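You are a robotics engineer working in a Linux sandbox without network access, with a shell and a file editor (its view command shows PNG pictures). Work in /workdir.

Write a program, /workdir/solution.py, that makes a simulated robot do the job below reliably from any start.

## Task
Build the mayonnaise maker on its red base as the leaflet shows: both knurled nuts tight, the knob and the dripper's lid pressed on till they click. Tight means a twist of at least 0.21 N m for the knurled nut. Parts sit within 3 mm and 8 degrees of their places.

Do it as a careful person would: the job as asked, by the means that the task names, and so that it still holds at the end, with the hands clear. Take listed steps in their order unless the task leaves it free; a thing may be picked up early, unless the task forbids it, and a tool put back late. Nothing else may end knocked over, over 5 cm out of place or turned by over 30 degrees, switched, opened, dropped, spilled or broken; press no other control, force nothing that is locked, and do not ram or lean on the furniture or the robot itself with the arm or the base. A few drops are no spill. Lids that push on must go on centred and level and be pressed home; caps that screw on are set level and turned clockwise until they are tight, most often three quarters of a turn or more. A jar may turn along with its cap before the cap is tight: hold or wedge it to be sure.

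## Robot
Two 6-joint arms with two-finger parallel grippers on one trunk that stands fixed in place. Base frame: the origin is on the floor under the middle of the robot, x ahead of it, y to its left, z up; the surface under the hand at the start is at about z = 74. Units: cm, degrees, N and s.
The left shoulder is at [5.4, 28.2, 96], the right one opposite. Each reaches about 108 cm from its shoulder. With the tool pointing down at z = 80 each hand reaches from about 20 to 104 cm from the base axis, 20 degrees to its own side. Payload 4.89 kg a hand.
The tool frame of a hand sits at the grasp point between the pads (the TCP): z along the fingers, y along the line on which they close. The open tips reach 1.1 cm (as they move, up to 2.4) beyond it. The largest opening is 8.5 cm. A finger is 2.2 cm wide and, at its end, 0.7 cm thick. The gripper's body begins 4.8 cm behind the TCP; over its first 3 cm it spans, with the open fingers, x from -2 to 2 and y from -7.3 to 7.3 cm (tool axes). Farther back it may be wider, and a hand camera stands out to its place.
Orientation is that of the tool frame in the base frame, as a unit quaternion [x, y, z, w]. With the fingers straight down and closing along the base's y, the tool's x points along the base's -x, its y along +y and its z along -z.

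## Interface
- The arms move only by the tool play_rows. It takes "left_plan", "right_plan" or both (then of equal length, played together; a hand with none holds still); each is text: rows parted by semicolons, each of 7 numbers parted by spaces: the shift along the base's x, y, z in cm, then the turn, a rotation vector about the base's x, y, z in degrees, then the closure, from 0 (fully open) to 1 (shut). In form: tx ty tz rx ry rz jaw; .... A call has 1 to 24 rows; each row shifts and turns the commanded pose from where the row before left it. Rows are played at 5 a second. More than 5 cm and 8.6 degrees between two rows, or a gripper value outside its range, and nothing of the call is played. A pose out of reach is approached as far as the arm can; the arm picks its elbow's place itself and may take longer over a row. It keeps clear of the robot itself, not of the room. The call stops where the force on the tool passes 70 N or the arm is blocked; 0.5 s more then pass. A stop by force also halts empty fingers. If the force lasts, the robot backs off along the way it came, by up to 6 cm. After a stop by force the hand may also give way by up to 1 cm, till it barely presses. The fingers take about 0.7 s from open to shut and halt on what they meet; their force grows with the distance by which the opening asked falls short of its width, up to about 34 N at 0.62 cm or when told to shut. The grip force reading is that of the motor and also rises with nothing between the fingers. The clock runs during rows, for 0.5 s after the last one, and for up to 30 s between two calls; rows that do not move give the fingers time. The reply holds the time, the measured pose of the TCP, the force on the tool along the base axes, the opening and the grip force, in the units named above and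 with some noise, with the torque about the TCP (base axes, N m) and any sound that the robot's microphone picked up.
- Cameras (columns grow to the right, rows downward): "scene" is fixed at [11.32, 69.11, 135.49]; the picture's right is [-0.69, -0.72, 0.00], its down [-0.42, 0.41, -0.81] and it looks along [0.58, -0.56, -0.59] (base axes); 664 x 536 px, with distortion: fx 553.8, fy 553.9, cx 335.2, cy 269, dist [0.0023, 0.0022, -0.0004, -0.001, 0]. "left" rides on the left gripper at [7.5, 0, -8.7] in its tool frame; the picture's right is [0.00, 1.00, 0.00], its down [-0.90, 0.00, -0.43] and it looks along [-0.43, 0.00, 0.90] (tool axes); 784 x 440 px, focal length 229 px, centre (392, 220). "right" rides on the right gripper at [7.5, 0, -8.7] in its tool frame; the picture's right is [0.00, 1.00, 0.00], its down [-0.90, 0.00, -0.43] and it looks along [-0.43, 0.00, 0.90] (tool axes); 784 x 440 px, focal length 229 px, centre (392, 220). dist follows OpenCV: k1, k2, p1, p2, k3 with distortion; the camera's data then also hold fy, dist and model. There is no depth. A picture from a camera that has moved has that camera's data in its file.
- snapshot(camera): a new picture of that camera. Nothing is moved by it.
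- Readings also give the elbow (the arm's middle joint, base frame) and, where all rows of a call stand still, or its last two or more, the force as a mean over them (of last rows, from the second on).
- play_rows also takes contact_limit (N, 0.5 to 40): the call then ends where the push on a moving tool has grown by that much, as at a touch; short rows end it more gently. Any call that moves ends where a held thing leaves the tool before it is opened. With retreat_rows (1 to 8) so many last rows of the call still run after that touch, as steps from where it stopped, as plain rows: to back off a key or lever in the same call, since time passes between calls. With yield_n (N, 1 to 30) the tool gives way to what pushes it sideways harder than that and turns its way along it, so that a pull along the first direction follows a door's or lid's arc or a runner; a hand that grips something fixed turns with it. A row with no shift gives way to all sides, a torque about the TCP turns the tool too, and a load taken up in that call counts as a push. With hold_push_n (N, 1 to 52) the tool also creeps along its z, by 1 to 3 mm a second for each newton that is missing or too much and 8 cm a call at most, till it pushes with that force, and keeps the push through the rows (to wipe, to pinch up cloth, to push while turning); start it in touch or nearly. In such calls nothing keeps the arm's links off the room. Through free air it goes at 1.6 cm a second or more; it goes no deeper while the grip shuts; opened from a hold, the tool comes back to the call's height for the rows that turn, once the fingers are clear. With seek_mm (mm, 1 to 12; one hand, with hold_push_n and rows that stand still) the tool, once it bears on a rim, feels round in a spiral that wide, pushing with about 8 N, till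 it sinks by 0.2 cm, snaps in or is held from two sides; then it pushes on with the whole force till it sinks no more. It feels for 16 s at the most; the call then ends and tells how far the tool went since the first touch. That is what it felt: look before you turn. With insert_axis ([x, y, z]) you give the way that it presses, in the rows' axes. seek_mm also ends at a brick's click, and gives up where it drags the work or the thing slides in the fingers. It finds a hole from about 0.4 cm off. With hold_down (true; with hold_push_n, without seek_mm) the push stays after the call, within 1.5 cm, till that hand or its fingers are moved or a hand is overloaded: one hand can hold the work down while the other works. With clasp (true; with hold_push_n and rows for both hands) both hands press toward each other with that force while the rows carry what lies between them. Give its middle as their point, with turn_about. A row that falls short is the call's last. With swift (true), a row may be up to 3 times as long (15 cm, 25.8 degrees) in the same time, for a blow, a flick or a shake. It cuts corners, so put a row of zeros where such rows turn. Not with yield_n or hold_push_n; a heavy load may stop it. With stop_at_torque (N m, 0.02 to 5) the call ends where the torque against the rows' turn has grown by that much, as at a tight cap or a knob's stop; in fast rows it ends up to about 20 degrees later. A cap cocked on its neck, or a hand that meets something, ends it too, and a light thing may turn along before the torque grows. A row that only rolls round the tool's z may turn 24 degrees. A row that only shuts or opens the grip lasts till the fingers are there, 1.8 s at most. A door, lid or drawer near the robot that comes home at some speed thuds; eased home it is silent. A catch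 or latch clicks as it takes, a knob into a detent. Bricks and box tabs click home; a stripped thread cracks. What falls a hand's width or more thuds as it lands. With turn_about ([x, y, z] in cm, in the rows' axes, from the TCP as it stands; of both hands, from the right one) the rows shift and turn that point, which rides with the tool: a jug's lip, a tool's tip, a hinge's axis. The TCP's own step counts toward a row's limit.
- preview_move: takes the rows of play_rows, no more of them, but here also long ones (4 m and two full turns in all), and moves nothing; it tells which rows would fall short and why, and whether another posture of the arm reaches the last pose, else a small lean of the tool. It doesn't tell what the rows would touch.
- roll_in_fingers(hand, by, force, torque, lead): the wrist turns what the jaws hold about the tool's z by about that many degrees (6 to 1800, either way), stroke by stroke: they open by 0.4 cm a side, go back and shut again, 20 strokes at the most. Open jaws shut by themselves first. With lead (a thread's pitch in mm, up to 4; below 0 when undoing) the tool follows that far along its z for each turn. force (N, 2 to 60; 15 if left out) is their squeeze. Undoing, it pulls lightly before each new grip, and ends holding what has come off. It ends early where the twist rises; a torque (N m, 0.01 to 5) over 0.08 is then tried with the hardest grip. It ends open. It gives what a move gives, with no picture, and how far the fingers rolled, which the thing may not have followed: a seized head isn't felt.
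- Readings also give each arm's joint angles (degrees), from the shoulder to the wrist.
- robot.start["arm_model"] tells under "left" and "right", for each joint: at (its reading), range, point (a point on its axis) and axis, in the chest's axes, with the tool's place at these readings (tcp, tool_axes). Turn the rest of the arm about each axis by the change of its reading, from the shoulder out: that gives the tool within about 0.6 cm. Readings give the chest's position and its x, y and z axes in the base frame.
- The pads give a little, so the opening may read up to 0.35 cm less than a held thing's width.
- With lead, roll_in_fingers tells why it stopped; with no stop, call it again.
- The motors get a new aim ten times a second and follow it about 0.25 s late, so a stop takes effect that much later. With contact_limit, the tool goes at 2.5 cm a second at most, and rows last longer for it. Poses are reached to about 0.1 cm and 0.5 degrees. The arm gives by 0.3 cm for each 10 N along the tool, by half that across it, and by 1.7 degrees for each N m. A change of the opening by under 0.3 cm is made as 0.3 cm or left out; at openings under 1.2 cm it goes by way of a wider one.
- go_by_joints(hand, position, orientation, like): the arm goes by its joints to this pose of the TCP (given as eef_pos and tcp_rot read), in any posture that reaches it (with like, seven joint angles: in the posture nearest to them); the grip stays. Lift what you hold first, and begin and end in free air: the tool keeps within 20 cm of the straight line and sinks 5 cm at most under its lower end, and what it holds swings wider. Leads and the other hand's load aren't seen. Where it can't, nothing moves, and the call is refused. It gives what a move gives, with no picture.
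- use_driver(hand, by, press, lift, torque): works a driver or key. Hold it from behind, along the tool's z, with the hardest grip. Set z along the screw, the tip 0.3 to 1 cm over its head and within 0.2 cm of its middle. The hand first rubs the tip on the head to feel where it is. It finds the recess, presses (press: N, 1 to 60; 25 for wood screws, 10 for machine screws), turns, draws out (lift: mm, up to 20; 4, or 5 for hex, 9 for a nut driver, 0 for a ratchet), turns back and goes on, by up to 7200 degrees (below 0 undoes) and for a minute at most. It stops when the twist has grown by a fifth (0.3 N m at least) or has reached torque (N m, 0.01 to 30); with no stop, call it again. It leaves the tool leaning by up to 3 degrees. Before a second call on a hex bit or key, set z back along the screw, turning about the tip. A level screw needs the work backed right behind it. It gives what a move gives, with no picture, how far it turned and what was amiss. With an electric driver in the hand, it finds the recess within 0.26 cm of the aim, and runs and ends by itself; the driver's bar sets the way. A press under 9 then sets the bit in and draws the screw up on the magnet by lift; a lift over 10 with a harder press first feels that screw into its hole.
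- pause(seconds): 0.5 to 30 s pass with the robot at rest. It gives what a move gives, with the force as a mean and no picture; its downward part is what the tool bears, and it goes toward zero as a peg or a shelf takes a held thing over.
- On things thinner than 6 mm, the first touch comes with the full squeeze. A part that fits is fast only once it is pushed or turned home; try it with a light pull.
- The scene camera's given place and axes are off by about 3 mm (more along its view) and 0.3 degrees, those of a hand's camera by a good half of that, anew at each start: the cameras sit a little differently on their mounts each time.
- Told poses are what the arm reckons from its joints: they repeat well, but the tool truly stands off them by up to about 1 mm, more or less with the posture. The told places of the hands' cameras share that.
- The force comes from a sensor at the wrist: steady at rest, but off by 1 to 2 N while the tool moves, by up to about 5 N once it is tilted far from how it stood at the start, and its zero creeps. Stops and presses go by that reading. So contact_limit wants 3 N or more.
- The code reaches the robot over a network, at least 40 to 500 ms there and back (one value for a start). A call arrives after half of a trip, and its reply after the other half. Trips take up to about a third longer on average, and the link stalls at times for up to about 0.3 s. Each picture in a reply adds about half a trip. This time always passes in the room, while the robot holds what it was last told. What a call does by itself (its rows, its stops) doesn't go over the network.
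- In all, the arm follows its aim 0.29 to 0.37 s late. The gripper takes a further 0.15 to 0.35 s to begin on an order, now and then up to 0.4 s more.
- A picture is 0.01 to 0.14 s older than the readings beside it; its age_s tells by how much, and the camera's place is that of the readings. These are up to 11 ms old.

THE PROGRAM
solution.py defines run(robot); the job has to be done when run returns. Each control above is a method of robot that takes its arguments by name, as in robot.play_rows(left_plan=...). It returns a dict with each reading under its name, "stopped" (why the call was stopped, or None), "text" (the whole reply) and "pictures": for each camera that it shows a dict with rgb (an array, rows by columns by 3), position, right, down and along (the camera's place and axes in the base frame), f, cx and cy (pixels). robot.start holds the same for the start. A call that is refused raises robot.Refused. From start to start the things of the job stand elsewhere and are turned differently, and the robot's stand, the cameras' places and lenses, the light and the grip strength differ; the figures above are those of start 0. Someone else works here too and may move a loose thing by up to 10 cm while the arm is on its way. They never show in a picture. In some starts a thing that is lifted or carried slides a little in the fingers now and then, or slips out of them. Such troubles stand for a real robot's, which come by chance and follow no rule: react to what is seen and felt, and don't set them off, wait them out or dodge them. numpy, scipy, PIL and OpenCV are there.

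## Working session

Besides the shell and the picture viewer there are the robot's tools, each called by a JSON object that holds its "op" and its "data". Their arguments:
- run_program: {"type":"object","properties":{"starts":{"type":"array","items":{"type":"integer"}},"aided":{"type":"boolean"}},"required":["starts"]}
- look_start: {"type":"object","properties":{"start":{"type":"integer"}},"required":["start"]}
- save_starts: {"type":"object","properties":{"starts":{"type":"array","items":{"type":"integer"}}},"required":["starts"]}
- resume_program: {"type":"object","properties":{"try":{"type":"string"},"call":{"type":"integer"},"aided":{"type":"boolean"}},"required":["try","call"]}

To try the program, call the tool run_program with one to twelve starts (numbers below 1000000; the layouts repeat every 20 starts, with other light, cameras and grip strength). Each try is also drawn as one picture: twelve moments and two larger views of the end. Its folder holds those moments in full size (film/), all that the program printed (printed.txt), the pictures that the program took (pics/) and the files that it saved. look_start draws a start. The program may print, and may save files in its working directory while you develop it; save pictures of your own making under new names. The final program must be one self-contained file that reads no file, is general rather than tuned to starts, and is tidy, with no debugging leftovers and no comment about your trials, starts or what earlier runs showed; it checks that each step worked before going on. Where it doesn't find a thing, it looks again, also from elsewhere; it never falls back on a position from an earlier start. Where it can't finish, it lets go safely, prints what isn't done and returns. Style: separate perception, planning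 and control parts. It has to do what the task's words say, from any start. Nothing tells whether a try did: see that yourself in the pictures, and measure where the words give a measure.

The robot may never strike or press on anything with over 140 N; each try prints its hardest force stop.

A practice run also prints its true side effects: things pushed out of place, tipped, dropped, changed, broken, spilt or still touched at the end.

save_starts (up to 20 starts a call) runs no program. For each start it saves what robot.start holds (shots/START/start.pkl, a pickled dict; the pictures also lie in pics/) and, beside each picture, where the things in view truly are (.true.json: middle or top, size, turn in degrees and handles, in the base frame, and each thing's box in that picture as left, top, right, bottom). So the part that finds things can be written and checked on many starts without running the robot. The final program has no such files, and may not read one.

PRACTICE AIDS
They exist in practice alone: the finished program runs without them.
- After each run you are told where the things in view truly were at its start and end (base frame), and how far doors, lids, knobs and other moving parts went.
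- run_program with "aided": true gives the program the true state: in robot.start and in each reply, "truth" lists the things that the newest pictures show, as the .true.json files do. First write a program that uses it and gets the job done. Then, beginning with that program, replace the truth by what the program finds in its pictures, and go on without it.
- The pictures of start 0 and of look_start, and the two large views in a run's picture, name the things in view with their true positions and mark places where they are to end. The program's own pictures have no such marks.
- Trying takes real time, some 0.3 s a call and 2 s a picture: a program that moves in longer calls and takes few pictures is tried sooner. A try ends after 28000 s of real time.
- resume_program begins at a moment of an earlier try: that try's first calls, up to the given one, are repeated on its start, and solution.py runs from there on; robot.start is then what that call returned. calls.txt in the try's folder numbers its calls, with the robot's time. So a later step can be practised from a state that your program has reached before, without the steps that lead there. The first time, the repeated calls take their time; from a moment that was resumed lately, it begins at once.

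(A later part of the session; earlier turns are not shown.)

```bash
cd /workdir && cat src/3_plan.py src/4_control.py
```

```text
# ======================================================================================
# Planning
# ======================================================================================

SHOULDERS = {"left": np.array([6.0, 42.0, 96.0]), "right": np.array([6.0, -42.0, 96.0])}
PARKING = {"left": tool_pose((42, 45, 102)), "right": tool_pose((42, -45, 102))}
LONGEST_STRETCH = 80.3
PITCH_RANGE = (-63.0, 38.0)
LEAST_CLEARANCE = 0.02
CARRY_MARGIN = 1.5


def wrist_of(side, tool):
    """The arm's bearing, the joints of its wrist, and how far it has to stretch for a tool pose."""
    near = tool[:3, 3] - 24.2 * tool[:3, 2] - SHOULDERS[side]
    offset = 13.4 if side == "right" else -13.4
    bearing = np.arctan2(near[1], near[0]) - np.arcsin(offset / max(norm(near[:2]), 14.0))
    across = np.array([-np.sin(bearing), np.cos(bearing), 0.0])
    link = np.cross(across, tool[:3, 2])
    middle = near + 10.0 * link / norm(link)
    far = middle - offset * across
    return np.degrees(bearing), np.array([near, middle, far]) + SHOULDERS[side], norm(far)


def reachable(side, tool):
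    """Whether an arm gets to a pose, clear of the other one where that is parked."""
    bearing, wrist, stretch = wrist_of(side, tool)
    parked = PARKING["left" if side == "right" else "right"][:2, 3]
    return (25.0 < stretch < LONGEST_STRETCH and abs(wrap(heading(tool) - bearing)) < 150.0
            and PITCH_RANGE[0] < pitch_of(tool) < PITCH_RANGE[1]
            and norm(np.vstack([wrist, tool[:3, 3]])[:, :2] - parked, axis=1).min() > 26.0)


def hand_hull(opening):
    """Points on the outside of the gripper and its camera, in the tool frame."""
    points = []
    for rise in np.arange(0.0, 13.1, 0.75):
        inner, outer, thick = hand_section(opening, rise)
        points += [(x, sign * y, tip_depth(opening) - rise) for sign in (-1, 1)
                   for x in np.linspace(-thick, thick, 5)
                   for y in np.linspace(inner, outer, int(outer - inner) + 2)]
    points += [(x, y, -7.0) for x in np.linspace(5, 10, 6) for y in np.linspace(-2.3, 2.3, 5)]
    return np.array(points)


def clearances(side, tool, hull, obstacles):
    """Least distance of the hand and the wrist from each solid, taken as reaching down to the floor."""
    points = np.vstack([transform(tool, [*hull, (0, 0, -16)]), wrist_of(side, tool)[1]])
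    girth = np.r_[np.zeros(len(hull)), 5.0, 6.5, 6.5, 6.5][:, None]
    rooms = []
    for obstacle in obstacles + ROOM:
        beside, above, _ = gaps(obstacle.kind.solids, transform(inv(obstacle.pose), points))
        rooms.append((np.maximum(beside, above) - girth).min(0))
    return np.concatenate(rooms)


def nip(item, yaw, pitch, floors):
    """The grasp of a fallen part whose pads cover most of its band, with the tips above some floors."""
    tool = inv(item.pose) @ tool_pose((0, 0, 0), yaw, pitch)
    across, along, band = tool[:3, 0], tool[:3, 2], np.linspace(*item.kind.band, 12)
    asides, depths = (grid.ravel() for grid in np.meshgrid(np.arange(-1, 1.05, 0.1), np.arange(-0.6, 1.25, 0.1)))
    tips = band.mean(0) + asides[:, None] * across + depths[:, None] * along
    on_pad = (np.abs((band - tips[:, None]) @ across) < 1.05) & ((band - tips[:, None]) @ along < -0.05)
    cover = on_pad.mean(1) * norm(band[-1] - band[0])
    for floor in floors:
        cover *= transform(floor, tips)[:, 2] - 1.1 * abs(floor[2, :3] @ across) > 0.15
    best = np.argmax(np.minimum(cover, 1.8) + (cover > 0) + 0.15 * (depths - np.abs(asides)))
    tool[:3, 3] = tips[best] - tip_depth(item.kind.grip.width) * along
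    return tool, cover[best]


@dataclass
class Plan:
    """Which hand takes a part, and how."""
    side: str
    grip: Grip
    part: np.ndarray            # the pose of the part for which it was made
    take: np.ndarray            # the tool at the part
    put: np.ndarray             # the tool at the goal
    cost: float
    rigid: bool                 # whether the grasp has to turn with the part

    @property
    def goal(self):
        return self.put @ inv(self.take) @ self.part

    def tool_at(self, part):
        """The tool at the part, where that has been measured anew."""
        if self.rigid:
            return part @ inv(self.part) @ self.take
        return shifted(self.take, part[:3, 3] - self.part[:3, 3])

    def spun(self, kind, goal, hold):
        """The goal of a held part, turned so that the hand stands as planned if the part allows it."""
        yaw = heading(goal) + heading(self.put) - heading(goal @ inv(hold))
        return turned_toward(goal, yaw, kind.period if kind.keyed else 0)


def camera_at(position, yaw=0.0, pitch=0.0, roll=0.0):
    tool = tool_pose((0, 0, 0), yaw, pitch, roll)
    return shifted(tool, position - (tool @ CAMERA_ON_TOOL)[:3, 3])


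SURVEYS = [{"left": [camera_at((48, 32, 110)), camera_at((66, 32, 110)), camera_at((58, 10, 110))],
            "right": [camera_at((46, -12, 110)), camera_at((62, -12, 110)), camera_at((76, -10, 110), pitch=12)]},
           {"left": [camera_at((32, 22, 110)), camera_at((56, 48, 110)), camera_at((74, 22, 110), pitch=12)],
            "right": [camera_at((32, -12, 110)), camera_at((52, -36, 110)), camera_at((76, -30, 110), pitch=12),
                      camera_at((68, 2, 110))]}]
SPARE_SPOTS = [(x, y, TABLE) for x in (44, 52, 60) for y in range(-36, 45, 8)]


class Planner:
    """Chooses the hand, the grasp and the places to look from."""

    def __init__(self, world):
        self.world = world

    def travel_height(self):
        return self.world.skyline() + 2.0 + tip_depth(0.0)

    def carry_height(self, item):
        """Height of the foot of a part that is carried; a fallen one needs room to be turned."""
        return self.world.skyline(without=item) + CARRY_MARGIN + item.fallen * item.kind.whole.height

    @staticmethod
    def _grasps(item, grip):
        """Tool poses in the frame of a part, each with a cost."""
        spots = grip.spots or [(*transform(upright(yaw=yaw), (0, -grip.offset, 0))[:2], yaw)
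                               for yaw in range(-180, 180, 15)]
        for pitch in grip.pitches:
            for x, y, yaw in spots:
                tips = tool_pose((x, y, grip.height + 1.1 * np.sin(np.radians(pitch))), yaw, pitch)
                grasp = tips @ frame((0, 0, -tip_depth(grip.width)))
                yield grasp, (pitch / 15) ** 2 + (abs(x) if item.kind is BRIDGE else 0.0)

    def _nips(self, item, resting, pitches):
        """The same for a fallen part, which may be going to rest on the table in some way."""
        ground = self.world.ground(transform(item.pose, item.kind.band), item).min()
        for yaw in heading(item.pose) + np.array([0, 180]):
            for pitch in pitches:
                for spare in (0.0, 0.5, 1.2):
                    floors = [raised(item.pose, -ground - spare)] + ([] if resting is None else [resting])
                    grasp, cover = nip(item, yaw, pitch, floors)
                    if cover > 0.3:
                        yield grasp, (pitch / 25) ** 2 + 12 * max(0.0, 1.2 - cover) + 12 * spare

    def _cost(self, side, item, part, grasp, hull):
        """How awkward it is to hold the part at this pose, and to lift it straight up from there."""
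        tool = part @ grasp
        lifted = raised(tool, self.carry_height(item) - part[2, 3] if not item.mounted else 3.0)
        if not (reachable(side, tool) and reachable(side, lifted)):
            return np.inf
        rooms = clearances(side, tool, hull, self.world.obstacles(item))
        if rooms.min() < LEAST_CLEARANCE:
            return np.inf
        bearing, _, stretch = wrist_of(side, lifted)
        return ((wrap(heading(tool) - bearing) / 120) ** 2 + 6 * (np.maximum(1.2 - rooms, 0.0) ** 2).sum()
                + max(0.0, stretch - 74.0) / 8 + max(0.0, -50.0 - pitch_of(tool)) / 5)

    def _choose(self, item, grip, grasps, goals, favourite):
        """The least awkward hand, grasp and goal, if there are any that will do."""
        hull, picks, known, best = hand_hull(grip.width + grip.room), [], {}, None
        for grasp, cost in grasps:
            strays = [inv(bad) @ item.pose @ grasp for bad in item.bad_grasps]
            cost += 4 * sum(norm(turn_of(stray)) < 25 and norm(stray[:3, 3]) < 2.5 for stray in strays)
            picks += [(cost + self._cost(side, item, item.pose, grasp, hull) + 0.3 * (side != favourite), side, grasp)
                      for side in SHOULDERS]
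        for cost, side, grasp in sorted(picks, key=lambda pick: pick[0]):
            for goal in goals if cost < (best.cost if best else np.inf) else ():
                key = (side, (np.round(goal @ grasp, 2) + 0.0).tobytes())
                if key not in known:
                    known[key] = self._cost(side, item, goal, grasp, hull)
                if cost + known[key] < (best.cost if best else np.inf):
                    best = Plan(side, grip, item.pose, item.pose @ grasp, goal @ grasp, cost + known[key],
                                item.fallen or bool(grip.spots))
        return best

    def plan(self, item, goal, favourite, grip=None):
        """How to take an upright item to a goal."""
        grip = grip or item.kind.grip
        spins = [0] if item.mounted else np.arange(0, 360, item.kind.period if item.kind.keyed else 15)
        plan = self._choose(item, grip, self._grasps(item, grip), [goal @ upright(yaw=spin) for spin in spins],
                            favourite)
        if plan is None:
            raise Setback(f"no hand can get at the {item.kind.name}")
        return plan

    def plan_from_lying(self, item, seat, favourite):
        """How to take a part that cannot stand from where it lies flat to its seat, if that can be done."""
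        if abs((item.pose @ item.kind.lean)[2, 2]) > 0.15:
            return None
        goals = [seat @ upright(yaw=spin) @ inv(item.kind.lean) for spin in range(0, 360, 15)]
        return self._choose(item, item.kind.grip, self._nips(item, None, (-60, -55)), goals, favourite)

    def _spare_places(self, item):
        """Poses on the empty table, near an item."""
        def room(spot):
            return min(gaps(other.kind.solids, transform(inv(other.pose), spot))[0].min()
                       for other in self.world.obstacles(item))

        spots = sorted(SPARE_SPOTS, key=lambda spot: norm(spot[:2] - item.pose[:2, 3]) - 10 * min(room(spot), 11.0))
        return [upright(*spot, yaw) for spot in spots[:3] for yaw in range(0, 360, 45)]

    def _plan_resting(self, item, tilt, places, favourite):
        """How to set a fallen part down at one of some places, tipped to a given tilt."""
        posture, plans = item.kind, []
        resting = posture.resting(tilt)
        pitches = (-60, -55, -40, -20, 0, 15, 29, 36) if tilt != posture.tilt else (0, -15, 15, 30)
        for spin in range(0, 180, 30) if posture.period == 0 else (0,):
            spun = replace(item, pose=item.pose @ upright(yaw=spin))
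            plans.append(self._choose(spun, posture.grip, self._nips(spun, resting, pitches),
                                      [place @ resting for place in places], favourite))
        return min(filter(None, plans), key=lambda plan: plan.cost, default=None)

    def plan_righting(self, item, seat, favourite):
        """How to turn a fallen part toward upright, or else to lay it where a hand gets at it better."""
        posture, places = item.kind, self._spare_places(item)
        tilt = 0 if posture.tilt < 100 else posture.tilt - 90
        if posture.part.hang:
            lying = min(POSTURES[posture.part], key=lambda other: abs(other.tilt - 90))
            places = [place for place in places if self.plan_from_lying(Item(lying, place), seat, favourite)]
            tilt = lying.tilt
        plan = (self._plan_resting(item, tilt, places, favourite)
                or self._plan_resting(item, posture.tilt, places, favourite))
        if plan is None:
            raise Setback(f"no hand can get at the fallen {posture.name}")
        return plan

    def close_looks(self, item, favourite):
        """An arm, and poses from which its camera sees an item from several sides and from near by."""
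        hull, obstacles = hand_hull(FULL_OPENING), self.world.items + self.world.fixtures

        def nearest(side, x, y):
            poses = (camera_at(item.pose[:3, 3] + (x - pitch / 3, y, height), pitch=pitch)
                     for pitch in (0, 25) for height in (18, 22, 26, 30))
            return islice((pose for pose in poses
                           if reachable(side, pose) and clearances(side, pose, hull, obstacles).min() > 2), 1)

        choices = [(side, [pose for offset in ((-10, 0), (1, 9), (1, -9)) for pose in nearest(side, *offset)])
                   for side in SHOULDERS]
        return max(choices, key=lambda choice: (len(choice[1]), choice[0] == favourite))

    def overlook(self, side, tool, point, height=None, aside=0.0):
        """A tool pose, turned like the given one, with a point in clear view of the camera."""
        tool = at_height(tool, height or self.travel_height())
        eye, along = (tool @ CAMERA_ON_TOOL)[:3, 3], tool[:3, 2]
        shift = point - eye - along * (point[2] - eye[2]) / along[2]
        shift += (2.0 * tool[:3, 0] + aside * tool[:3, 1]) * [1, 1, 0]
        for share in (1.0, 0.75, 0.5, 0.25):
            if reachable(side, shifted(tool, share * shift)):
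                return shifted(tool, share * shift)
        return tool

    def calibration_poses(self, side):
        """Views of the base with the wrist turned and tilted in several ways."""
        base = self.world.mounted(BASE).pose[:3, 3]
        outward = 1 if side == "left" else -1
        poses = [camera_at(base + offset, *turn) for offset, turn in (
            ((-3, 0, 32), (0, 0, 0)), ((0, 3, 32), (-80, 0, 0)), ((0, -3, 32), (80, 0, 0)),
            ((-10, 0, 31), (0, 25, 0)), ((-3, 10 * outward, 32), (0, 0, -20 * outward)),
            ((-3, -10 * outward, 32), (0, 0, 20 * outward)), ((-6, 0, 44), (0, 10, 0)))]
        return [pose for pose in poses if reachable(side, pose)]

# ======================================================================================
# Control
# ======================================================================================

class Link:
    """The line to the robot: keeps the newest readings and counts the snaps that are heard."""

    def __init__(self, robot):
        self.robot = robot
        self.readings = dict(robot.start)
        self.snaps = 0

    def call(self, name, **arguments):
        try:
            reply = getattr(self.robot, name)(**arguments)
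        except self.robot.Refused as refusal:
            raise Setback(f"{name} was refused: {refusal}") from refusal
        self.readings.update(reply)
        self.snaps += sum(line.startswith("heard") and ("snap" in line or "click" in line)
                          for line in reply["text"].splitlines())
        return reply


class Arm:
    def __init__(self, link, side):
        self.link = link
        self.side = side
        self.camera = Camera()
        self.closure = 0.0

    def _reading(self, name):
        return np.array(self.link.readings[f"{self.side}_{name}"], float)

    @property
    def pose(self):
        turn = Rotation.from_quat(self._reading("tcp_rot")).as_rotvec(degrees=True)
        return frame(self._reading("eef_pos"), turn)

    @property
    def opening(self):
        return float(self._reading("width"))

    def _play(self, steps, **options):
        """Plays rows of shifts and turns; gives the reason if they were stopped."""
        for first in range(0, len(steps), 24):
            rows = ";".join(" ".join(f"{value:.4f}" for value in (*step, self.closure))
                            for step in steps[first:first + 24])
            stopped = self.link.call("play_rows", **{f"{self.side}_plan": rows}, **options)["stopped"]
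            if stopped:
                return stopped
        return None

    def _path(self, goal, pace):
        """Rows along a straight line that turn the wrist the way which keeps it within its range."""
        start, joints = self.pose, self._reading("joint angles")
        bearing = wrist_of(self.side, goal)[0]
        wound = (joints[0] - joints[6]) * (1 if self.side == "right" else -1)
        yaw_from = wound + wrap(heading(start) - wound)
        yaw_to = bearing + wrap(heading(goal) - bearing)
        lean = turn_of(upright(yaw=-yaw_to) @ goal @ inv(upright(yaw=-yaw_from) @ start))
        shift = goal[:3, 3] - start[:3, 3]
        count = int(max(norm(shift) / pace, (abs(yaw_to - yaw_from) + norm(lean)) / 7.5)) + 1
        turns = [upright(yaw=yaw_from + share * (yaw_to - yaw_from)) @ frame(turn=share * lean)
                 @ upright(yaw=-yaw_from) for share in np.linspace(0, 1, count + 1)]
        return [np.r_[shift / count, turn_of(after @ before.T)]
                for before, after in zip(turns, turns[1:])]

    def move(self, goal, exact=False):
        """Goes through free air to a pose, and makes sure that it got there."""
        within = (0.09, 0.6) if exact else (0.4, 1.5)
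        for attempt in range(4):
            error = inv(self.pose) @ goal
            if norm(error[:3, 3]) < within[0] and norm(turn_of(error)) < within[1]:
                return
            if attempt < 3:
                stopped = self._play(self._path(goal, 3.5) + [np.zeros(6)] * (1 + exact))
                if stopped:
                    raise Setback(stopped)
        if norm(error[:3, 3]) > 0.5:
            raise Setback(f"the {self.side} hand did not get to where it was sent")

    def feel(self, goal, force=5.0, pace=0.3, **options):
        """Goes gently toward a pose; tells whether it touched something on the way."""
        stopped = self._play(self._path(goal, pace), contact_limit=force, **options)
        if stopped and "force" not in stopped:
            raise Setback(stopped)
        if stopped:
            self.link.call("pause", seconds=0.6)        # the hand gives way after a touch
        return bool(stopped)

    def travel(self, goal, height, exact=False):
        """Goes up to a safe height, across, and down to a pose."""
        if self.pose[2, 3] < height - 0.3:
            self.move(at_height(self.pose, height))
        if goal[2, 3] < height - 0.3:
            self.move(at_height(goal, height))
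        self.move(goal, exact)

    def open(self, opening):
        closure = float(np.clip(1 - opening / FULL_OPENING, 0, 1))
        if closure != self.closure:
            self.closure = closure
            self._play([np.zeros(6)] * 2)

    def shut(self):
        self.open(0.0)

    def press(self, force):
        self._play([np.zeros(6)] * 10, hold_push_n=force)

    def screw(self, angle, squeeze, torque, lead):
        """Turns a nut down by an angle at the most; tells whether it took the torque."""
        reply = self.link.call("roll_in_fingers", hand=self.side, by=angle, force=squeeze,
                               torque=torque, lead=lead)
        self.closure = 1 - self.opening / FULL_OPENING
        return "rose to the torque" in (reply["stopped"] or "")

    def look(self):
        picture = self.link.call("snapshot", camera=self.side)["pictures"][self.side]
        return View(self.camera, picture, self.pose[:3, 3], self.opening)
```

```bash
cd /workdir && cat src/5_job.py
```

```text
# ======================================================================================
# The job
# ======================================================================================

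ATTEMPTS = 8
NUDGES = [(0.0, 0.0)] + [tuple(radius * np.array([np.cos(angle), np.sin(angle)]))
                         for radius, first in ((0.1, 0.0), (0.2, 0.8)) for angle in first + np.arange(4) * np.pi / 2]
SEATED = 0.25
WIDE = (DECK, BRIDGE)           # in the fingers, they hide the base from the camera
HOST_SPREADS = {BASE: KNOWN, DECK: KNOWN, CRANK: LEANING_ARM}
THREAD_LEAD = 1.25
# Angle, squeeze and torque of each spell of screwing; a weak grip slips before the first torque is reached.
SCREWING = [(1800, 15, 0.3)] * 3 + [(900, 60, 0.3), (900, 60, 0.27), (1800, 60, 0.24), (1800, 60, 0.24)]


@dataclass
class Load:
    """A part in the fingers."""
    item: Item
    plan: Plan
    hold: np.ndarray            # its pose in the tool's frame


class Builder:
    def __init__(self, robot):
        self.link = Link(robot)
        self.arms = {side: Arm(self.link, side) for side in SHOULDERS}
        self.arm = self.arms["right"]
        self.world = World()
        self.planner = Planner(self.world)
        self.load = None
        self.placed = {}
        self.over_seat = None

    # ---- getting about and looking --------------------------------------------------

    def go(self, goal, exact=False):
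        self.arm.travel(goal, self.planner.travel_height(), exact)

    def use(self, side):
        """Hands the work to one arm and gets the other out of its way."""
        if side != self.arm.side:
            self.go(PARKING[self.arm.side])
            self.arm = self.arms[side]

    def survey(self, thorough=False):
        """Looks over the whole table and takes stock of the parts."""
        views = []
        for side in sorted(self.arms, key=lambda side: (side == self.arm.side) != bool(self.world.items)):
            self.use(side)
            self.arm.open(FULL_OPENING)
            for survey in SURVEYS if thorough else SURVEYS[:1]:
                for pose in survey[side]:
                    self.go(pose)
                    views.append(self.arm.look())
            if not self.arm.camera.calibrated:
                find_base(self.world, views)
                self.calibrate()
        take_stock(self.world, views)
        for item in [item for item in self.world.items if item.doubtful]:
            self.examine(item)
        for kind in SEARCH_ORDER:
            self.track_down(kind, views)

    def track_down(self, kind, views):
        """Searches some views for the missing parts of a kind, and looks closely at each lead."""
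        false_leads = []
        while self.world.lacks(kind) and len(false_leads) < 4:
            item = find_part(self.world, views, kind, false_leads)
            if item is None:
                return
            self.world.items.append(item)
            if not self.examine(item):
                false_leads.append(item)

    def examine(self, item):
        """Finds out how a part lies that may have fallen; one that is not there is forgotten."""
        item.doubtful = False
        if item.kind.hang:
            return True
        side, poses = self.planner.close_looks(item, self.arm.side)
        self.use(side)
        self.arm.open(FULL_OPENING)
        views = []
        for pose in poses:
            self.go(pose)
            views.append(self.arm.look())
        if views and identify(item, views, self.world):
            return True
        self.world.items.remove(item)
        return False

    def calibrate(self):
        base, views = self.world.mounted(BASE), []
        for pose in self.planner.calibration_poses(self.arm.side):
            self.go(pose)
            views.append(self.arm.look())
        find_base(self.world, views)
        found = calibrate(self.arm.camera, at_height(base.pose, TABLE), views)
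        if found.support < 0.6:
            self.arm.camera.mount = CAMERA_ON_TOOL
            raise Setback(f"the {self.arm.side} camera could not be calibrated")
        self.arm.camera.calibrated = True
        base.pose = found.pose

    def locate(self, item, views, spread):
        """Measures an item anew; it is a setback if it is not where it was expected."""
        found = measure(item, views, spread, self.world.others(item))
        if found.support < SURE and not (item.fallen and found.mean_support > SURE):
            raise Setback(f"the {item.kind.name} is not where it was")
        item.pose = found.pose

    def locate_built(self, host, views, spread):
        """The same for a mounted part; if it is the base, all that is built goes with it."""
        held = self.load and self.load.item
        found = measure(host, views, spread, [other for other in self.world.others(host) if other is not held])
        if found.support < SURE or found.count < 40:
            raise Setback(f"the {host.kind.name} is not where it was")
        if host.kind is BASE:
            self.world.move_built(found.pose)
        host.pose = turned_toward(found.pose, heading(host.pose), host.kind.period)

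    def look_down_on(self, item, tool, aside=0.0):
        self.go(self.planner.overlook(self.arm.side, tool, item.pose[:3, 3], aside=aside))
        return self.arm.look()

    # ---- taking a part --------------------------------------------------------------

    def approach(self, item, goal):
        """Looks at an upright item with the arm that is to take it; gives the plan and the view."""
        plan, side = self.planner.plan(item, goal, self.arm.side), None
        for _ in self.arms:
            if plan.side != side:
                side = plan.side
                self.use(side)
                view = self.look_down_on(item, plan.take)
                self.locate(item, [view], ROUGH)
                plan = self.planner.plan(item, goal, side)
        self.use(plan.side)
        return plan, [view]

    def close_in(self, item, plan, views):
        """Puts the open fingers around an item, measuring it ever more closely on the way."""
        self.arm.open(plan.grip.width + plan.grip.room)
        self.go(raised(plan.take, item.kind.height - plan.grip.height + 1.5))
        views.append(self.arm.look())
        self.locate(item, views, STRAYED if item.fallen else CLOSE)
        take = plan.tool_at(item.pose)
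        self.arm.move(at_height(take, self.arm.pose[2, 3]), exact=True)
        if self.arm.feel(take, 6.0, 0.8) and self.arm.pose[2, 3] > take[2, 3] + 0.2:
            item.bad_grasps.append(take)
            item.doubtful = True
            raise Setback(f"the hand met something on its way to the {item.kind.name}")
        views.append(self.arm.look())
        self.locate(item, views, STRAYED if item.fallen else CLOSE)
        self.arm.move(plan.tool_at(item.pose), exact=True)

    def grasp(self, plan):
        self.arm.shut()
        if not self.holds(plan.grip):
            raise Setback(f"the fingers closed to {self.arm.opening:.2f} cm, not to {plan.grip.width} cm")

    def holds(self, grip):
        return -0.27 < self.arm.opening - grip.width < 0.3

    def pick(self, item, plan, views):
        self.close_in(item, plan, views)
        item.doubtful = True
        self.grasp(plan)
        view = self.arm.look()
        gripped = fit(item.kind, [item.pose], [view], GRIPPED)
        if gripped.support > SURE and not item.fallen:
            item.pose = gripped.pose
        self.load = Load(item, plan, inv(view.tool) @ item.pose)
        if self.arm.feel(self.tool_for(raised(item.pose, max(2.5, item.kind.hang + 0.5))), 15.0, 0.6):
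            raise Setback(f"the {item.kind.name} does not come free")
        self.lift()
        self.check_hold()
        self.lift()

    def pick_fallen(self, item, plan):
        self.use(plan.side)
        item.pose = plan.part
        self.pick(item, plan, [])

    def set_aside(self, item, plan):
        """Takes a fallen part, turns it, and sets it down on the empty table."""
        self.pick_fallen(item, plan)
        self.arm.move(self.tool_for(at_height(plan.goal, self.held_pose[2, 3])))
        self.check_hold()
        self.set_down(plan.goal)
        item.pose = upright(*transform(item.pose, item.kind.band.mean(0))[:2], TABLE)
        if not self.examine(item):
            raise Setback(f"the {item.kind.name} has rolled away")

    def fetch(self, step):
        """Picks up a part for a step; one that has fallen is set right first."""
        seat, loose = self.world.seat(step), self.world.loose(step.kind)
        if not loose:
            raise Setback(f"no {step.kind.name} is to be seen")
        item = min(loose, key=lambda item: (not item.fallen, norm(item.pose[:2, 3] - seat[:2, 3])))
        for _ in range(5):
            if not item.fallen:
                plan, views = self.approach(item, seat)
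                if step.kind in WIDE:
                    base = self.world.mounted(BASE)
                    self.locate_built(base, [self.look_down_on(base, plan.put)], KNOWN)
                return self.pick(item, plan, views)
            if step.kind.hang and (plan := self.planner.plan_from_lying(item, seat, self.arm.side)):
                self.pick_fallen(item, plan)
                item.kind, lean = step.kind, item.kind.lean
                item.pose, self.load.hold = item.pose @ lean, self.load.hold @ lean
                return None
            self.set_aside(item, self.planner.plan_righting(item, seat, self.arm.side))
        raise Setback(f"the {step.kind.name} cannot be set right")

    # ---- carrying it ----------------------------------------------------------------

    @property
    def held_pose(self):
        return self.arm.pose @ self.load.hold

    def tool_for(self, part):
        return part @ inv(self.load.hold)

    def lift(self):
        rise = self.planner.carry_height(self.load.item) - self.held_pose[2, 3]
        if rise > 0:
            self.arm.move(raised(self.arm.pose, rise))

    def check_hold(self):
        """Looks at the part in the fingers, which may have slid."""
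        view, load = self.arm.look(), self.load
        if not self.holds(load.plan.grip):
            raise Setback(f"the {load.item.kind.name} has slipped out")
        if not load.item.fallen:
            found = measure_held(load.item.kind, view.tool @ load.hold, view)
            if found.support > SURE:
                load.hold = inv(view.tool) @ found.pose
        return view

    def goal(self, step):
        return self.load.plan.spun(step.kind, self.world.seat(step), self.load.hold)

    def locate_host(self, step):
        """Measures the part that the held one goes onto, looking past the held one."""
        views, asides = [], (0, 5, -5)
        for aside in asides:
            above = self.tool_for(at_height(self.goal(step), self.planner.carry_height(self.load.item)))
            self.arm.move(self.planner.overlook(self.arm.side, above, self.goal(step)[:3, 3], above[2, 3], aside))
            views.append(self.check_hold())
            views[-1].load = Item(step.kind, self.held_pose)
            self.lift()
            try:
                return self.locate_built(self.world.mounted(step.host), views, HOST_SPREADS.get(step.host, CLOSE))
            except Setback:
                if aside == asides[-1]:
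                    raise

    # ---- setting it in its place ----------------------------------------------------

    def lower(self, goal, z, force=5.0, **options):
        """Feels down with the part's foot toward a height; gives the height that it got to."""
        if self.held_pose[2, 3] > z:
            self.arm.feel(self.tool_for(at_height(goal, z)), force, **options)
        return self.held_pose[2, 3]

    def set_down(self, goal):
        """Sets the held part down on what lies under it, and lets go."""
        self.arm.move(self.tool_for(at_height(goal, self.held_pose[2, 3])), exact=True)
        if self.lower(goal, goal[2, 3] + 1.2, 8.0, pace=0.8) < goal[2, 3] + 1.4:
            self.lower(goal, goal[2, 3] - 0.6, 4.0, pace=0.15)
        self.release()

    def thread_on(self, step, nudge):
        """One try to put the held part on its guide and down to its seat; tells whether it is there."""
        mouth = self.world.mounted(step.host).pose[2, 3] + step.entry
        goal = shifted(self.goal(step), (*nudge, 0))
        rest = goal[2, 3] + step.proud
        self.arm.move(self.tool_for(at_height(goal, self.held_pose[2, 3])), exact=True)
        foot = self.lower(goal, max(rest - 0.35, mouth - 1.2))
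        if foot < mouth - 0.9 and foot > rest + 1.0:
            self.lower(goal, rest + (1.3 if step.kind in (BEATER, BRIDGE) else 0.6), 12.0, pace=0.5)
        if foot < mouth - 0.9:
            foot = self.lower(goal, rest - 0.35)
        if rest + 0.1 < foot < rest + 0.6:
            self.lower(goal, rest - 0.35, pace=0.1)
        self.check_hold()
        if step.kind is GEAR and self.held_pose[2, 3] < mouth + 0.1:
            self.mesh(goal)
        if self.held_pose[2, 3] < rest + SEATED:
            return True
        foot = self.held_pose[2, 3]
        self.arm.feel(raised(self.arm.pose, mouth + 0.5 - foot if foot > mouth - 1.2 else 0.6), 15.0, 0.5)
        return False

    def mesh(self, goal):
        """Rocks the gear till its teeth drop between those of the beaters."""
        for turn in (4, 8, -4, -8, 12, -12):
            foot = self.held_pose[2, 3]
            if foot < goal[2, 3] + SEATED:
                return
            self.arm.move(self.tool_for(at_height(goal @ upright(yaw=turn), foot + 0.15)), exact=True)
            self.lower(goal @ upright(yaw=turn), goal[2, 3] - 0.35, pace=0.2)

    def square_up(self):
        """Turns the gear or the crank, and the gears with it, into line with the base."""
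        part = self.held_pose
        turn = wrap(heading(self.world.mounted(BASE).pose) - heading(part), self.load.item.kind.period)
        if abs(turn) > 1.5:
            self.arm.move(self.tool_for(raised(part, 0.1) @ upright(yaw=turn)), exact=True)

    def put(self, step):
        item = self.load.item
        if step.kind not in WIDE:
            self.locate_host(step)
        mouth = self.world.mounted(step.host).pose[2, 3] + step.entry
        self.arm.move(self.tool_for(at_height(self.goal(step), self.planner.carry_height(item))))
        self.over_seat = item
        self.check_hold()
        self.lower(self.goal(step), mouth + 0.6, 8.0, pace=0.8)
        if not any(self.thread_on(step, nudge) for nudge in NUDGES):
            raise Setback(f"the {step.kind.name} does not go into its place")
        if step.kind in (GEAR, CRANK):
            self.square_up()
        self.release()
        if not self.in_place(step, item, step.proud):
            raise Setback(f"the {step.kind.name} is not in its place")

    def release(self):
        item, grip = self.load.item, self.load.plan.grip
        item.pose, self.load = self.held_pose, None
        self.withdraw(grip)

    def withdraw(self, grip):
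        self.arm.open(grip.width + 0.35)
        self.arm.open(grip.width + min(grip.room, 1.4))
        self.arm.feel(raised(self.arm.pose, 3.0), 8.0, 1.0)

    def in_place(self, step, item, proud, sure=SURE):
        """Looks whether an item is in its place, and books it as mounted if so."""
        seat = raised(self.world.seat(step), proud)
        spread, tool = LEANING if step.kind in (BRIDGE, CRANK) else CLOSE, self.arm.pose
        views = []
        for aside in (0, 6, -6):
            views.append(self.look_down_on(item, tool, aside))
            found = measure(item, views[-2:], spread, self.world.others(item))
            error = inv(seat) @ found.pose
            if found.support > sure and norm(error[:2, 3]) < 0.28 and abs(error[2, 3]) < 0.35:
                item.pose = turned_toward(at_height(found.pose, seat[2, 3]), heading(seat), step.kind.period)
                item.mounted, item.doubtful, self.placed[step] = True, False, item
                return True
        return False

    # ---- making it fast -------------------------------------------------------------

    def tighten(self, step, nut):
        plan, views = self.approach(nut, nut.pose)
        self.close_in(nut, plan, views)
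        self.grasp(plan)
        lowest = plan.tool_at(self.world.seat(step))[2, 3]
        for spell in SCREWING:
            if self.arm.screw(*spell, THREAD_LEAD):
                break
            if self.arm.pose[2, 3] < lowest:
                self.arm.move(at_height(self.arm.pose, lowest), exact=True)
        else:
            raise Setback("the nut does not get tight")
        self.withdraw(plan.grip)
        nut.pose = self.world.seat(step)
        if not self.in_place(step, nut, 0.0):
            raise Setback("the nut has stopped short of the bridge")

    def press_home(self, step, item):
        fingertips = Grip(0.0, item.kind.height, pitches=(0,), room=0.0)
        plan = self.planner.plan(item, item.pose, self.arm.side, fingertips)
        if plan.side != self.arm.side:
            self.use(plan.side)
            self.locate(item, [self.look_down_on(item, plan.take)], ROUGH)
        top = plan.tool_at(item.pose)
        self.arm.shut()
        self.go(raised(top, 1.0), exact=True)
        if not self.arm.feel(raised(top, -0.7), 4.0, 0.2):
            raise Setback(f"the fingers missed the {item.kind.name}")
        for force in (12, 18, 25, 35, 48):
            if not self.link.snaps:
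                self.arm.press(force)
        self.arm.move(raised(top, 2.0))
        if not self.link.snaps:
            raise Setback(f"the {item.kind.name} does not click")
        self.arm.open(6.0)
        if not self.in_place(step, item, 0.0):
            raise Setback(f"the {item.kind.name} is not home")

    # ---- the steps, and what to do when they go wrong ---------------------------------

    def carry_out(self, step):
        if step not in self.placed:
            self.fetch(step)
            self.link.snaps = 0
            self.put(step)
        if step.kind is NUT:
            self.tighten(step, self.placed[step])
        elif step.proud:
            self.press_home(step, self.placed[step])

    def put_back(self):
        """Sets the held part down where it was taken from."""
        home = self.load.item.pose
        self.arm.feel(raised(self.arm.pose, max(self.planner.carry_height(self.load.item) - self.held_pose[2, 3], 0)),
                      15.0, 0.8)
        self.check_hold()
        self.over_seat = None
        self.set_down(home)

    def clear_hand(self):
        """Leaves the working hand empty and above everything."""
        if self.load and self.holds(self.load.plan.grip):
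            self.put_back()
        self.load = None
        if self.arm.pose[2, 3] < self.planner.travel_height() - 0.5:
            self.arm.open(min(self.arm.opening + 1.2, FULL_OPENING))
            self.arm.feel(at_height(self.arm.pose, self.planner.travel_height()), 12.0, 1.0)

    def look_in_seat(self, step):
        """Looks whether a part that was let go over its seat has found its place all the same."""
        item, self.over_seat = self.over_seat, None
        if item and not item.mounted:
            pose, item.pose = item.pose, raised(self.world.seat(step), step.proud)
            if not self.in_place(step, item, step.proud, sure=0.55):
                item.pose = pose

    def persist(self, step):
        """Carries out a step, looking over the table anew after each setback; tells whether it is done."""
        for attempt in range(ATTEMPTS):
            try:
                if attempt or not self.world.items:
                    self.clear_hand()
                    self.look_in_seat(step)
                    self.survey(thorough=attempt > 1)
                self.carry_out(step)
                return True
            except (Setback, ValueError) as setback:
                print(f"{step.kind.name}: {setback}")
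        return False

    def build(self):
        """Follows the leaflet; gives the steps that are not done."""
        for number, step in enumerate(LEAFLET):
            if not self.persist(step):
                return LEAFLET[number:]
        return []

    def leave(self):
        for _ in range(3):
            try:
                self.clear_hand()
                self.go(PARKING[self.arm.side])
                return
            except Setback as setback:
                print(f"while clearing the hands: {setback}")


def run(robot):
    builder = Builder(robot)
    try:
        left_over = builder.build()
    finally:
        builder.leave()
    if left_over:
        print("Not done:", ", ".join(step.kind.name for step in left_over))
    else:
        print("The mayonnaise maker is built.")
```

```bash
cd /workdir && cat dev.py inj.py e5.py e6.py rp.py nt.py build.sh; sed -n 294,312p src/2_vision.py; ls runs | tail -40
```

```text
# ---------------- development harness (not part of the final program) ----------------
import pickle,traceback,sys,time
np.set_printoptions(suppress=True,precision=2,linewidth=200)
NAMES={'mixer base':BASE,'mixing bowl':BOWL,'gear deck':DECK,'geared beater':BEATER,'drive gear':GEAR,'top bridge':BRIDGE,'crank arm':CRANK,'oil dripper':DRIPPER,'tall pillar':PILLAR,'short spacer':SPACER,'crank knob':KNOB,'dripper lid':LID,'knurled nut':NUT}
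MID={'deck':(0,-.2),'bridge':(0,.9),'crank':(1.65,0)}
def tpose(t):
    k=NAMES[t['name']];m=MID.get(k.name,(0,0))
    return upright(*t['centre'][:2],t['foot_top_z'][0] if t['tilt']<1 else t['centre'][2]-k.height/2,t['yaw'])@frame((-m[0],-m[1],0))
D=dict(log=[],txt=None,link=None,calls=0,depth=0,step=-1)
def note(*a):
    t=D['link'].readings['t'] if D['link'] else 0
    print('%7.1f #%d'%(t,D['calls']),' '*D['depth'],*a,file=D['txt'],flush=True)
_print=print
_call=Link.call
def call(self,name,**k):
    D['link']=self
    try: r=_call(self,name,**k)
    except Setback as e: note('REFUSED',name,e);raise
    D['calls']+=1
    h=[l for l in r['text'].splitlines() if l.startswith('heard')]
    if h: note(*h)
    if name=='roll_in_fingers': note('roll',k['by'],k['force'],k['torque'],r['stopped'],[l for l in r['text'].splitlines() if l.startswith(('fingers r','strokes'))],'z',r[k['hand']+'_eef_pos'][2])
    elif r.get('stopped') and 'contact_limit' not in k or r.get('stopped') and 'force' not in r['stopped']: note('STOPPED',name,r['stopped'])
    if name=='snapshot': D['pic']=r['pictures'][k['camera']]
    return r
Link.call=call
_look=Arm.look
def look(self):
    v=_look(self);p=D['pic'];v.index=len(D['log'])
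    D['log'].append(dict(tag=sys._getframe(1).f_code.co_name,side=self.side,pic={k:x for k,x in p.items() if k!='rgb'},pose=self.pose,opening=self.opening,truth=self.link.readings.get('truth',[]),t=self.link.readings['t'],call=D['calls'],step=D['step'],mount=self.camera.mount,table=self.camera.table))
    return v
Arm.look=look
_fit=fit
def fit(kind,guesses,views,spread,blockers=()):
    f=_fit(kind,guesses,views,spread,blockers)
    name=[n for n,v in globals().items() if v is spread];name=name[0] if name else '?'
    if D.get('quiet'): return f
    if kind is not kind.whole: note('fit',kind.name,kind.tilt,name,[v.index for v in views],np.array(f.shares),f.count,'moved',f.pose[:3,3]-guesses[0][:3,3],turn_of(inv(guesses[0])@f.pose).round(1),versus(Item(kind,f.pose),views[-1]));return f
    T=[(tpose(t),t) for t in D['log'][views[-1].index]['truth'] if NAMES.get(t['name']) is kind];s=''
    if T:
        q,t=min(T,key=lambda q:norm(q[0][:3,3]-f.pose[:3,3]));s='err %s %.1f tilt %s'%(f.pose[:3,3]-q[:3,3],wrap(heading(f.pose)-heading(q),kind.period) if kind.period else 0,t['tilt'])
    c=inv(guesses[0])@f.pose
    note('fit',kind.name,name,[v.index for v in views],'sup %.2f n %d'%(f.support,f.count),'moved',f.pose[:3,3]-guesses[0][:3,3],turn_of(c).round(1),s)
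    return f
def versus(it,view):
    P=it.pose@it.kind.lean if it.fallen else it.pose;c=corners(it.kind.whole.solids);c=transform(P,(c.min(0)+c.max(0))/2)
    T=[t for t in D['log'][view.index]['truth'] if NAMES.get(t['name']) is it.kind.whole];s='at %s tilt %.0f'%(c,np.degrees(np.arccos(np.clip(P[2,2],-1,1))))
    if T: t=min(T,key=lambda t:norm(c-t['centre']));s+=' err %s true tilt %s'%(c-t['centre'],t['tilt'])
    return s
def quiet(f,report):
    def g(*a):
        D['quiet']=True
        try: r=f(*a)
        finally: D['quiet']=False
        report(r,*a);return r
    return g
def _idrep(r,it,views,world):
    D.setdefault('idents',[]).append(dict(views=[v.index for v in views],kind=it.kind.name,pose=it.pose,others=[(i.kind.name,i.pose) for i in world.others(it) if not i.fallen],fix=[(i.kind.name,i.pose) for i in world.fixtures]))
    note('identify',it.kind.name,[v.index for v in views],r,getattr(it.kind,'tilt','UPRIGHT'),versus(it,views[0]))
identify=quiet(identify,_idrep)
find_part=quiet(find_part,lambda r,w,views,k,fl:note('find_part',k.name,r and (getattr(r.kind,'tilt','UPRIGHT'),r.pose[:3,3])))
_stock=take_stock
def take_stock(world,views):
    D['quiet']=True
    try: _stock(world,views)
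    finally: D['quiet']=False
    note('stock',*['%s%s'%(i.kind.name,np.r_[i.pose[:3,3],heading(i.pose)].round(1)) for i in world.items if not i.mounted or i.kind is BASE])
_feel=Arm.feel
def feel(self,goal,force=5.0,pace=.3,**o):
    r=_feel(self,goal,force,pace,**o)
    if r: note('touch at',force,'N short',self.pose[:3,3]-goal[:3,3],'F',self._reading('contact_force'))
    return r
Arm.feel=feel
_move=Arm.move
def move(self,goal,exact=False):
    _move(self,goal,exact);e=inv(self.pose)@goal
    if exact and(norm(e[:3,3])>.1 or norm(turn_of(e))>.6): note('inexact',e[:3,3],turn_of(e))
Arm.move=move
def traced(name):
    f=getattr(Builder,name)
    def g(self,*a,**k):
        if name=='carry_out': D['step']=LEAFLET.index(a[0]);note('=====',D['step'],a[0].kind.name);D.setdefault('states',{}).setdefault(D['calls'],state(self))
        elif name=='thread_on': note(name,np.array(a[1]))
        elif name=='close_in': r=a[1];note(name,a[0].kind.name,r.side,'pitch %.0f yaw %.0f -> pitch %.0f yaw %.0f'%(pitch_of(r.take),heading(r.take),pitch_of(r.put),heading(r.put)),'cost %.1f'%r.cost,'to',r.goal[:3,3])
        else: note(name)
        D['depth']+=1
        try: r=f(self,*a,**k)
        except Setback as e:
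            if not hasattr(e,'told'): note('SETBACK',e);e.told=1
            raise
        finally: D['depth']-=1
        if name=='thread_on': note('  ->',r,'foot %.2f'%(self.held_pose[2,3]-self.goal(a[0])[2,3]-a[0].proud))
        return r
    setattr(Builder,name,g)
for n in 'survey calibrate close_in examine set_aside locate_host thread_on mesh square_up in_place tighten press_home put_back clear_hand carry_out'.split(): traced(n)
def state(b):
    return dict(step=D['step'],side=b.arm.side,items=[(i.kind.name,i.pose.tolist(),i.mounted) for i in b.world.items],fix=[(i.kind.name,i.pose.tolist()) for i in b.world.fixtures],
        cams={s:(a.camera.mount.tolist(),a.camera.table.tolist(),a.closure) for s,a in b.arms.items()},placed={LEAFLET.index(s):b.world.items.index(i) for s,i in b.placed.items()})
def restore(b,S):
    K={k.name:k for k in list(globals().values()) if type(k) is Kind}
    b.world.items[:]=[Item(K[n],np.array(p),m) for n,p,m in S['items']];b.world.fixtures[:]=[Item(K[n],np.array(p)) for n,p in S['fix']]
    for s,(m,t,c) in S['cams'].items(): a=b.arms[s];a.camera=Camera(np.array(m),np.array(t),True);a.closure=c
    b.placed={LEAFLET[int(s)]:b.world.items[i] for s,i in S['placed'].items()};b.arm=b.arms[S['side']]
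def run(robot):
    D['txt']=open('notes.txt','w');b=Builder(robot);t0=time.process_time()
    try:
        first=0
        if globals().get('RESUME'): restore(b,RESUME);first=RESUME['step'];D['link']=b.link
        if globals().get('EXPERIMENT'): EXPERIMENT(b);return
        left=[]
        for n in range(first,globals().get('LAST',15)+1):
            if not b.persist(LEAFLET[n]): left=LEAFLET[n:];break
        b.leave();print('NOT DONE '+left[0].kind.name if left else 'built','t',b.link.readings['t'],'cpu %.0f'%(time.process_time()-t0))
    except Exception: note(traceback.format_exc());print('CRASH',traceback.format_exc()[-400:])
    finally: pickle.dump(dict(log=D['log'],states=D.get('states'),idents=D.get('idents')),open('log.pkl','wb'))
import os
START=int(os.getcwd().rsplit('start',1)[1]) if 'start' in os.getcwd() else 0
RNG=np.random.default_rng(START)
def inject(steps):
    _put=Builder.put;todo=set(steps)
    def put(self,step):
        n=LEAFLET.index(step)
        if n in todo:
            todo.discard(n);a=self.arm;base=self.world.mounted(BASE).pose[:3,3];s=(base-a.pose[:3,3])*[1,1,0]*RNG.uniform(.15,.6)+np.r_[RNG.uniform(-4,2),RNG.uniform(-3,3),0]
            try: a.move(shifted(a.pose,s)@frame(turn=(0,RNG.uniform(-12,12),0)))
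            except Setback: pass
            a.closure=max(0,1-(self.load.plan.grip.width+1)/8.5);self.link.call('play_rows',**{a.side+'_plan':';'.join(['0.3 0.3 0 0 0 0 %.2f'%a.closure]*4)});a.shut()
            note('INJECTED DROP',step.kind.name,a.pose[:3,3]);print('(dropped %s)'%step.kind.name)
        return _put(self,step)
    Builder.put=put
def EXPERIMENT(b):
    seed=int(abs(b.link.readings['right_eef_pos'][0])*100+b.link.readings['left_eef_pos'][0]*7)
    b.survey();res=[]
    kinds=[PILLAR,NUT,KNOB,LID,CRANK,SPACER,GEAR];k0=seed%7;kinds=(kinds[k0:]+kinds[:k0])[:globals().get('COUNT',3)]
    for kind in kinds:
        it=b.world.loose(kind)[0];note('=====',kind.name);seat=upright(62,12,90)
        try:
            plan,views=b.approach(it,seat);log=[]
            it.kind=next(p for p in POSTURES[kind] if p.tilt==0);it.pose=it.pose@inv(it.kind.lean)
            for tilt in (90,180) if kind in (NUT,LID,CRANK) else (90,):
                if not it.fallen: break
                plan=b.planner._plan_resting(it,tilt,b.planner._spare_places(it),b.arm.side)
                if plan is None: raise Setback('no plan to topple')
                b.set_aside(it,plan);log.append(getattr(it.kind,'tilt','U'))
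            note('--- righting');log.append('|')
            for _ in range(4):
                if not it.fallen: break
                b.set_aside(it,b.planner.plan_righting(it,seat,b.arm.side));log.append(getattr(it.kind,'tilt','U'))
            print(kind.name,*log)
        except Setback as e:
            print(kind.name,*log,'SETBACK',e)
            try: b.clear_hand();b.survey()
            except Setback as e: print('again',e)
COUNT=7
if START<52: pass
else:
    del EXPERIMENT
    inject([4,12,int(RNG.choice([1,6,7,10,13,14,15]))])
"""replay helper: from rp import *; R=Run('runs/..')"""
import pickle,glob,os,sys,time
for f in sorted(glob.glob('/workdir/src/*.py')): exec(open(f).read())
np.set_printoptions(suppress=True,precision=2,linewidth=200)
NAMES={'mixer base':BASE,'mixing bowl':BOWL,'gear deck':DECK,'geared beater':BEATER,'drive gear':GEAR,'top bridge':BRIDGE,'crank arm':CRANK,'oil dripper':DRIPPER,'tall pillar':PILLAR,'short spacer':SPACER,'crank knob':KNOB,'dripper lid':LID,'knurled nut':NUT}
KINDS={k.name:k for k in list(globals().values()) if isinstance(k,Kind)}
MID={'deck':(0,-.2),'bridge':(0,.9),'crank':(1.65,0)}
def tpose(t):
    k=NAMES[t['name']];m=MID.get(k.name,(0,0))
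    return upright(*t['centre'][:2],t['foot_top_z'][0] if t['tilt']<1 else t['centre'][2]-k.height/2,t['yaw'])@frame((-m[0],-m[1],0))
class Run:
    def __init__(s,d):
        s.d=d;P=pickle.load(open(d+'/log.pkl','rb'));s.log=P['log'];s.states=P['states'] or {}
        s.final={e['side']:e for e in s.log};s.files=sorted((f for f in glob.glob(d+'/pics/*.png') if not os.path.basename(f).startswith('000_')),key=lambda f:int(os.path.basename(f).split('_')[0]))
    def rgb(s,i):
        return cv2.imread(s.files[i-len(s.log)])[...,::-1]
    def view(s,i,final=True):
        e=s.log[i];c=s.final[e['side']] if final else e
        v=View(Camera(c['mount'],c['table'],True),dict(e['pic'],rgb=s.rgb(i)),e['pose'][:3,3],e['opening']);v.index=i;return v
    def things(s,i): return [Item(NAMES[t['name']],tpose(t)) for t in s.log[i]['truth'] if t['name'] in NAMES]
    def idx(s,tag): return [i for i,e in enumerate(s.log) if e['tag']==tag]
    def world(s,i):
        S=s.states[max(c for c in s.states if c<=s.log[i]['call'])]
        return World([Item(KINDS[n],np.array(p),m) for n,p,m in S['items']],[Item(KINDS[n],np.array(p)) for n,p in S['fix']])
def overlay(v,kind,pose,blockers=(),S=400,txt='',pad=1.25):
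    tr=Trace(v,kind,pose,2,blockers).match();px=tr.pixels
    if len(px)==0: return np.zeros((S,S,3),np.uint8)
    c=(px.min(0)+px.max(0))/2;h=max((px.max(0)-px.min(0)).max()/2*pad,22);s=S/2/h
    M=np.array([[s,0,S/2-c[0]*s],[0,s,S/2-c[1]*s]]);im=cv2.warpAffine(np.clip(v.rgb[...,::-1]*100,0,255).astype(np.uint8),M,(S,S),flags=cv2.INTER_CUBIC)
    for p,q,w in zip(px,tr.found,tr.weight):
        a=((p-c)*s+S/2);b=((q-c)*s+S/2)
        cv2.circle(im,tuple((a*8).astype(int)),8,(255,0,255),-1,cv2.LINE_AA,3)
        if w>.1: cv2.circle(im,tuple((b*8).astype(int)),10,(0,255,0) if w>.5 else (0,200,255),-1,cv2.LINE_AA,3)
    cv2.putText(im,txt,(4,14),0,.5,(0,255,255),1);return im
def save(ims,n=3,name='v/a.png'):
    while len(ims)%n: ims.append(np.zeros_like(ims[0]))
    if os.path.exists(name): os.remove(name)
    cv2.imwrite(name,np.vstack([np.hstack(ims[i:i+n]) for i in range(0,len(ims),n)]))
import sys,re,glob
"""notable lines of notes"""
def notable(l):
    m=re.search(r'fit (\w+) (\w+) .*sup ([\d.]+)',l)
    if m:
        mv=[abs(float(x)) for x in re.search(r'moved \[(.*?)\]',l).group(1).split()]
        e=re.search(r'err \[(.*?)\]',l);er=[abs(float(x)) for x in e.group(1).split()] if e else [0]
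        return float(m.group(3))<(.4 if m.group(1)=='beater' else .55) or max(mv)>.28 or max(er)>.28
    if 'inexact' in l or re.search(r'#\d+ +(approach|locate_host|in_place|square_up|mesh|calibrate|clear_hand|survey|-> (left|right))',l): return False
    if re.search(r'thread_on \[0. 0.\]|-> True foot -?0\.[01]',l): return False
    m=re.search(r'touch at 5.0 N short \[(.*?)\]',l)
    if m and float(m.group(1).split()[2])<.5: return False
    return True
if __name__=='__main__':
    t0=float(sys.argv[2]) if len(sys.argv)>2 else 0
    for l in open(sys.argv[1]+'/notes.txt'):
        try:
            if float(l.split()[0])<t0: continue
        except: pass
        if notable(l): print(re.sub(r' +',' ',l.rstrip())[:330 if 'roll' in l else 170])
#!/bin/sh
cd /workdir; cat src/*.py > solution.py
[ "$1" = final ] || { [ -n "$1" ] && cat "$@" >> solution.py; cat dev.py >> solution.py; }
python3 -c "import solution" && wc -l solution.py
        return self.strength * steepest

    def votes(self, poses, blur):
        """How well the edges agree with each of some poses close to the supposed one."""
        moved = ((self.view.project(transform_all(poses, self.points)) - self.pixels) * self.normals).sum(-1)
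        index = np.clip(np.round((moved - self.offsets[0]) / self.STEP).astype(int), 0, len(self.offsets) - 1)
        near = gaussian_filter1d(self.crests(), blur / self.STEP, axis=1, mode="constant") * 5 * blur
        return np.minimum(near, 1)[np.arange(len(self.points)), index].sum(1)

    def match(self):
        """Picks for each point the likeliest edge, to a fraction of a pixel."""
        crests, rows = self.crests(), np.arange(len(self.points))
        best = np.argmax(crests * np.sqrt(self.slope) * np.exp(-(self.offsets / self.offsets[-1]) ** 2), axis=1)
        best = np.clip(best, 1, len(self.offsets) - 2)
        before, top, after = (self.slope[rows, best + step] for step in (-1, 0, 1))
        fine = np.clip((before - after) / (2 * np.minimum(before - 2 * top + after, -1e-9)), -1, 1)
        self.found = self.pixels + (self.offsets[best] + self.STEP * fine)[:, None] * self.normals
        self.weight = crests[rows, best]
        return self
016_start23
017_start23
018_start33
018_start34
018_start35
018_start36
018_start37
018_start38
018_start39
018_start40
018_start41
018_start42
018_start44
018_start45
019_start36
020_start36
021_start46
021_start47
021_start48
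021_start49
021_start50
021_start51
021_start52
021_start53
021_start54
021_start55
022_start46
022_start47
022_start48
022_start49
023_start46
023_start47
023_start50
023_start51
023_start52
023_start53
023_start54
023_start55
023_start56
023_start57
```

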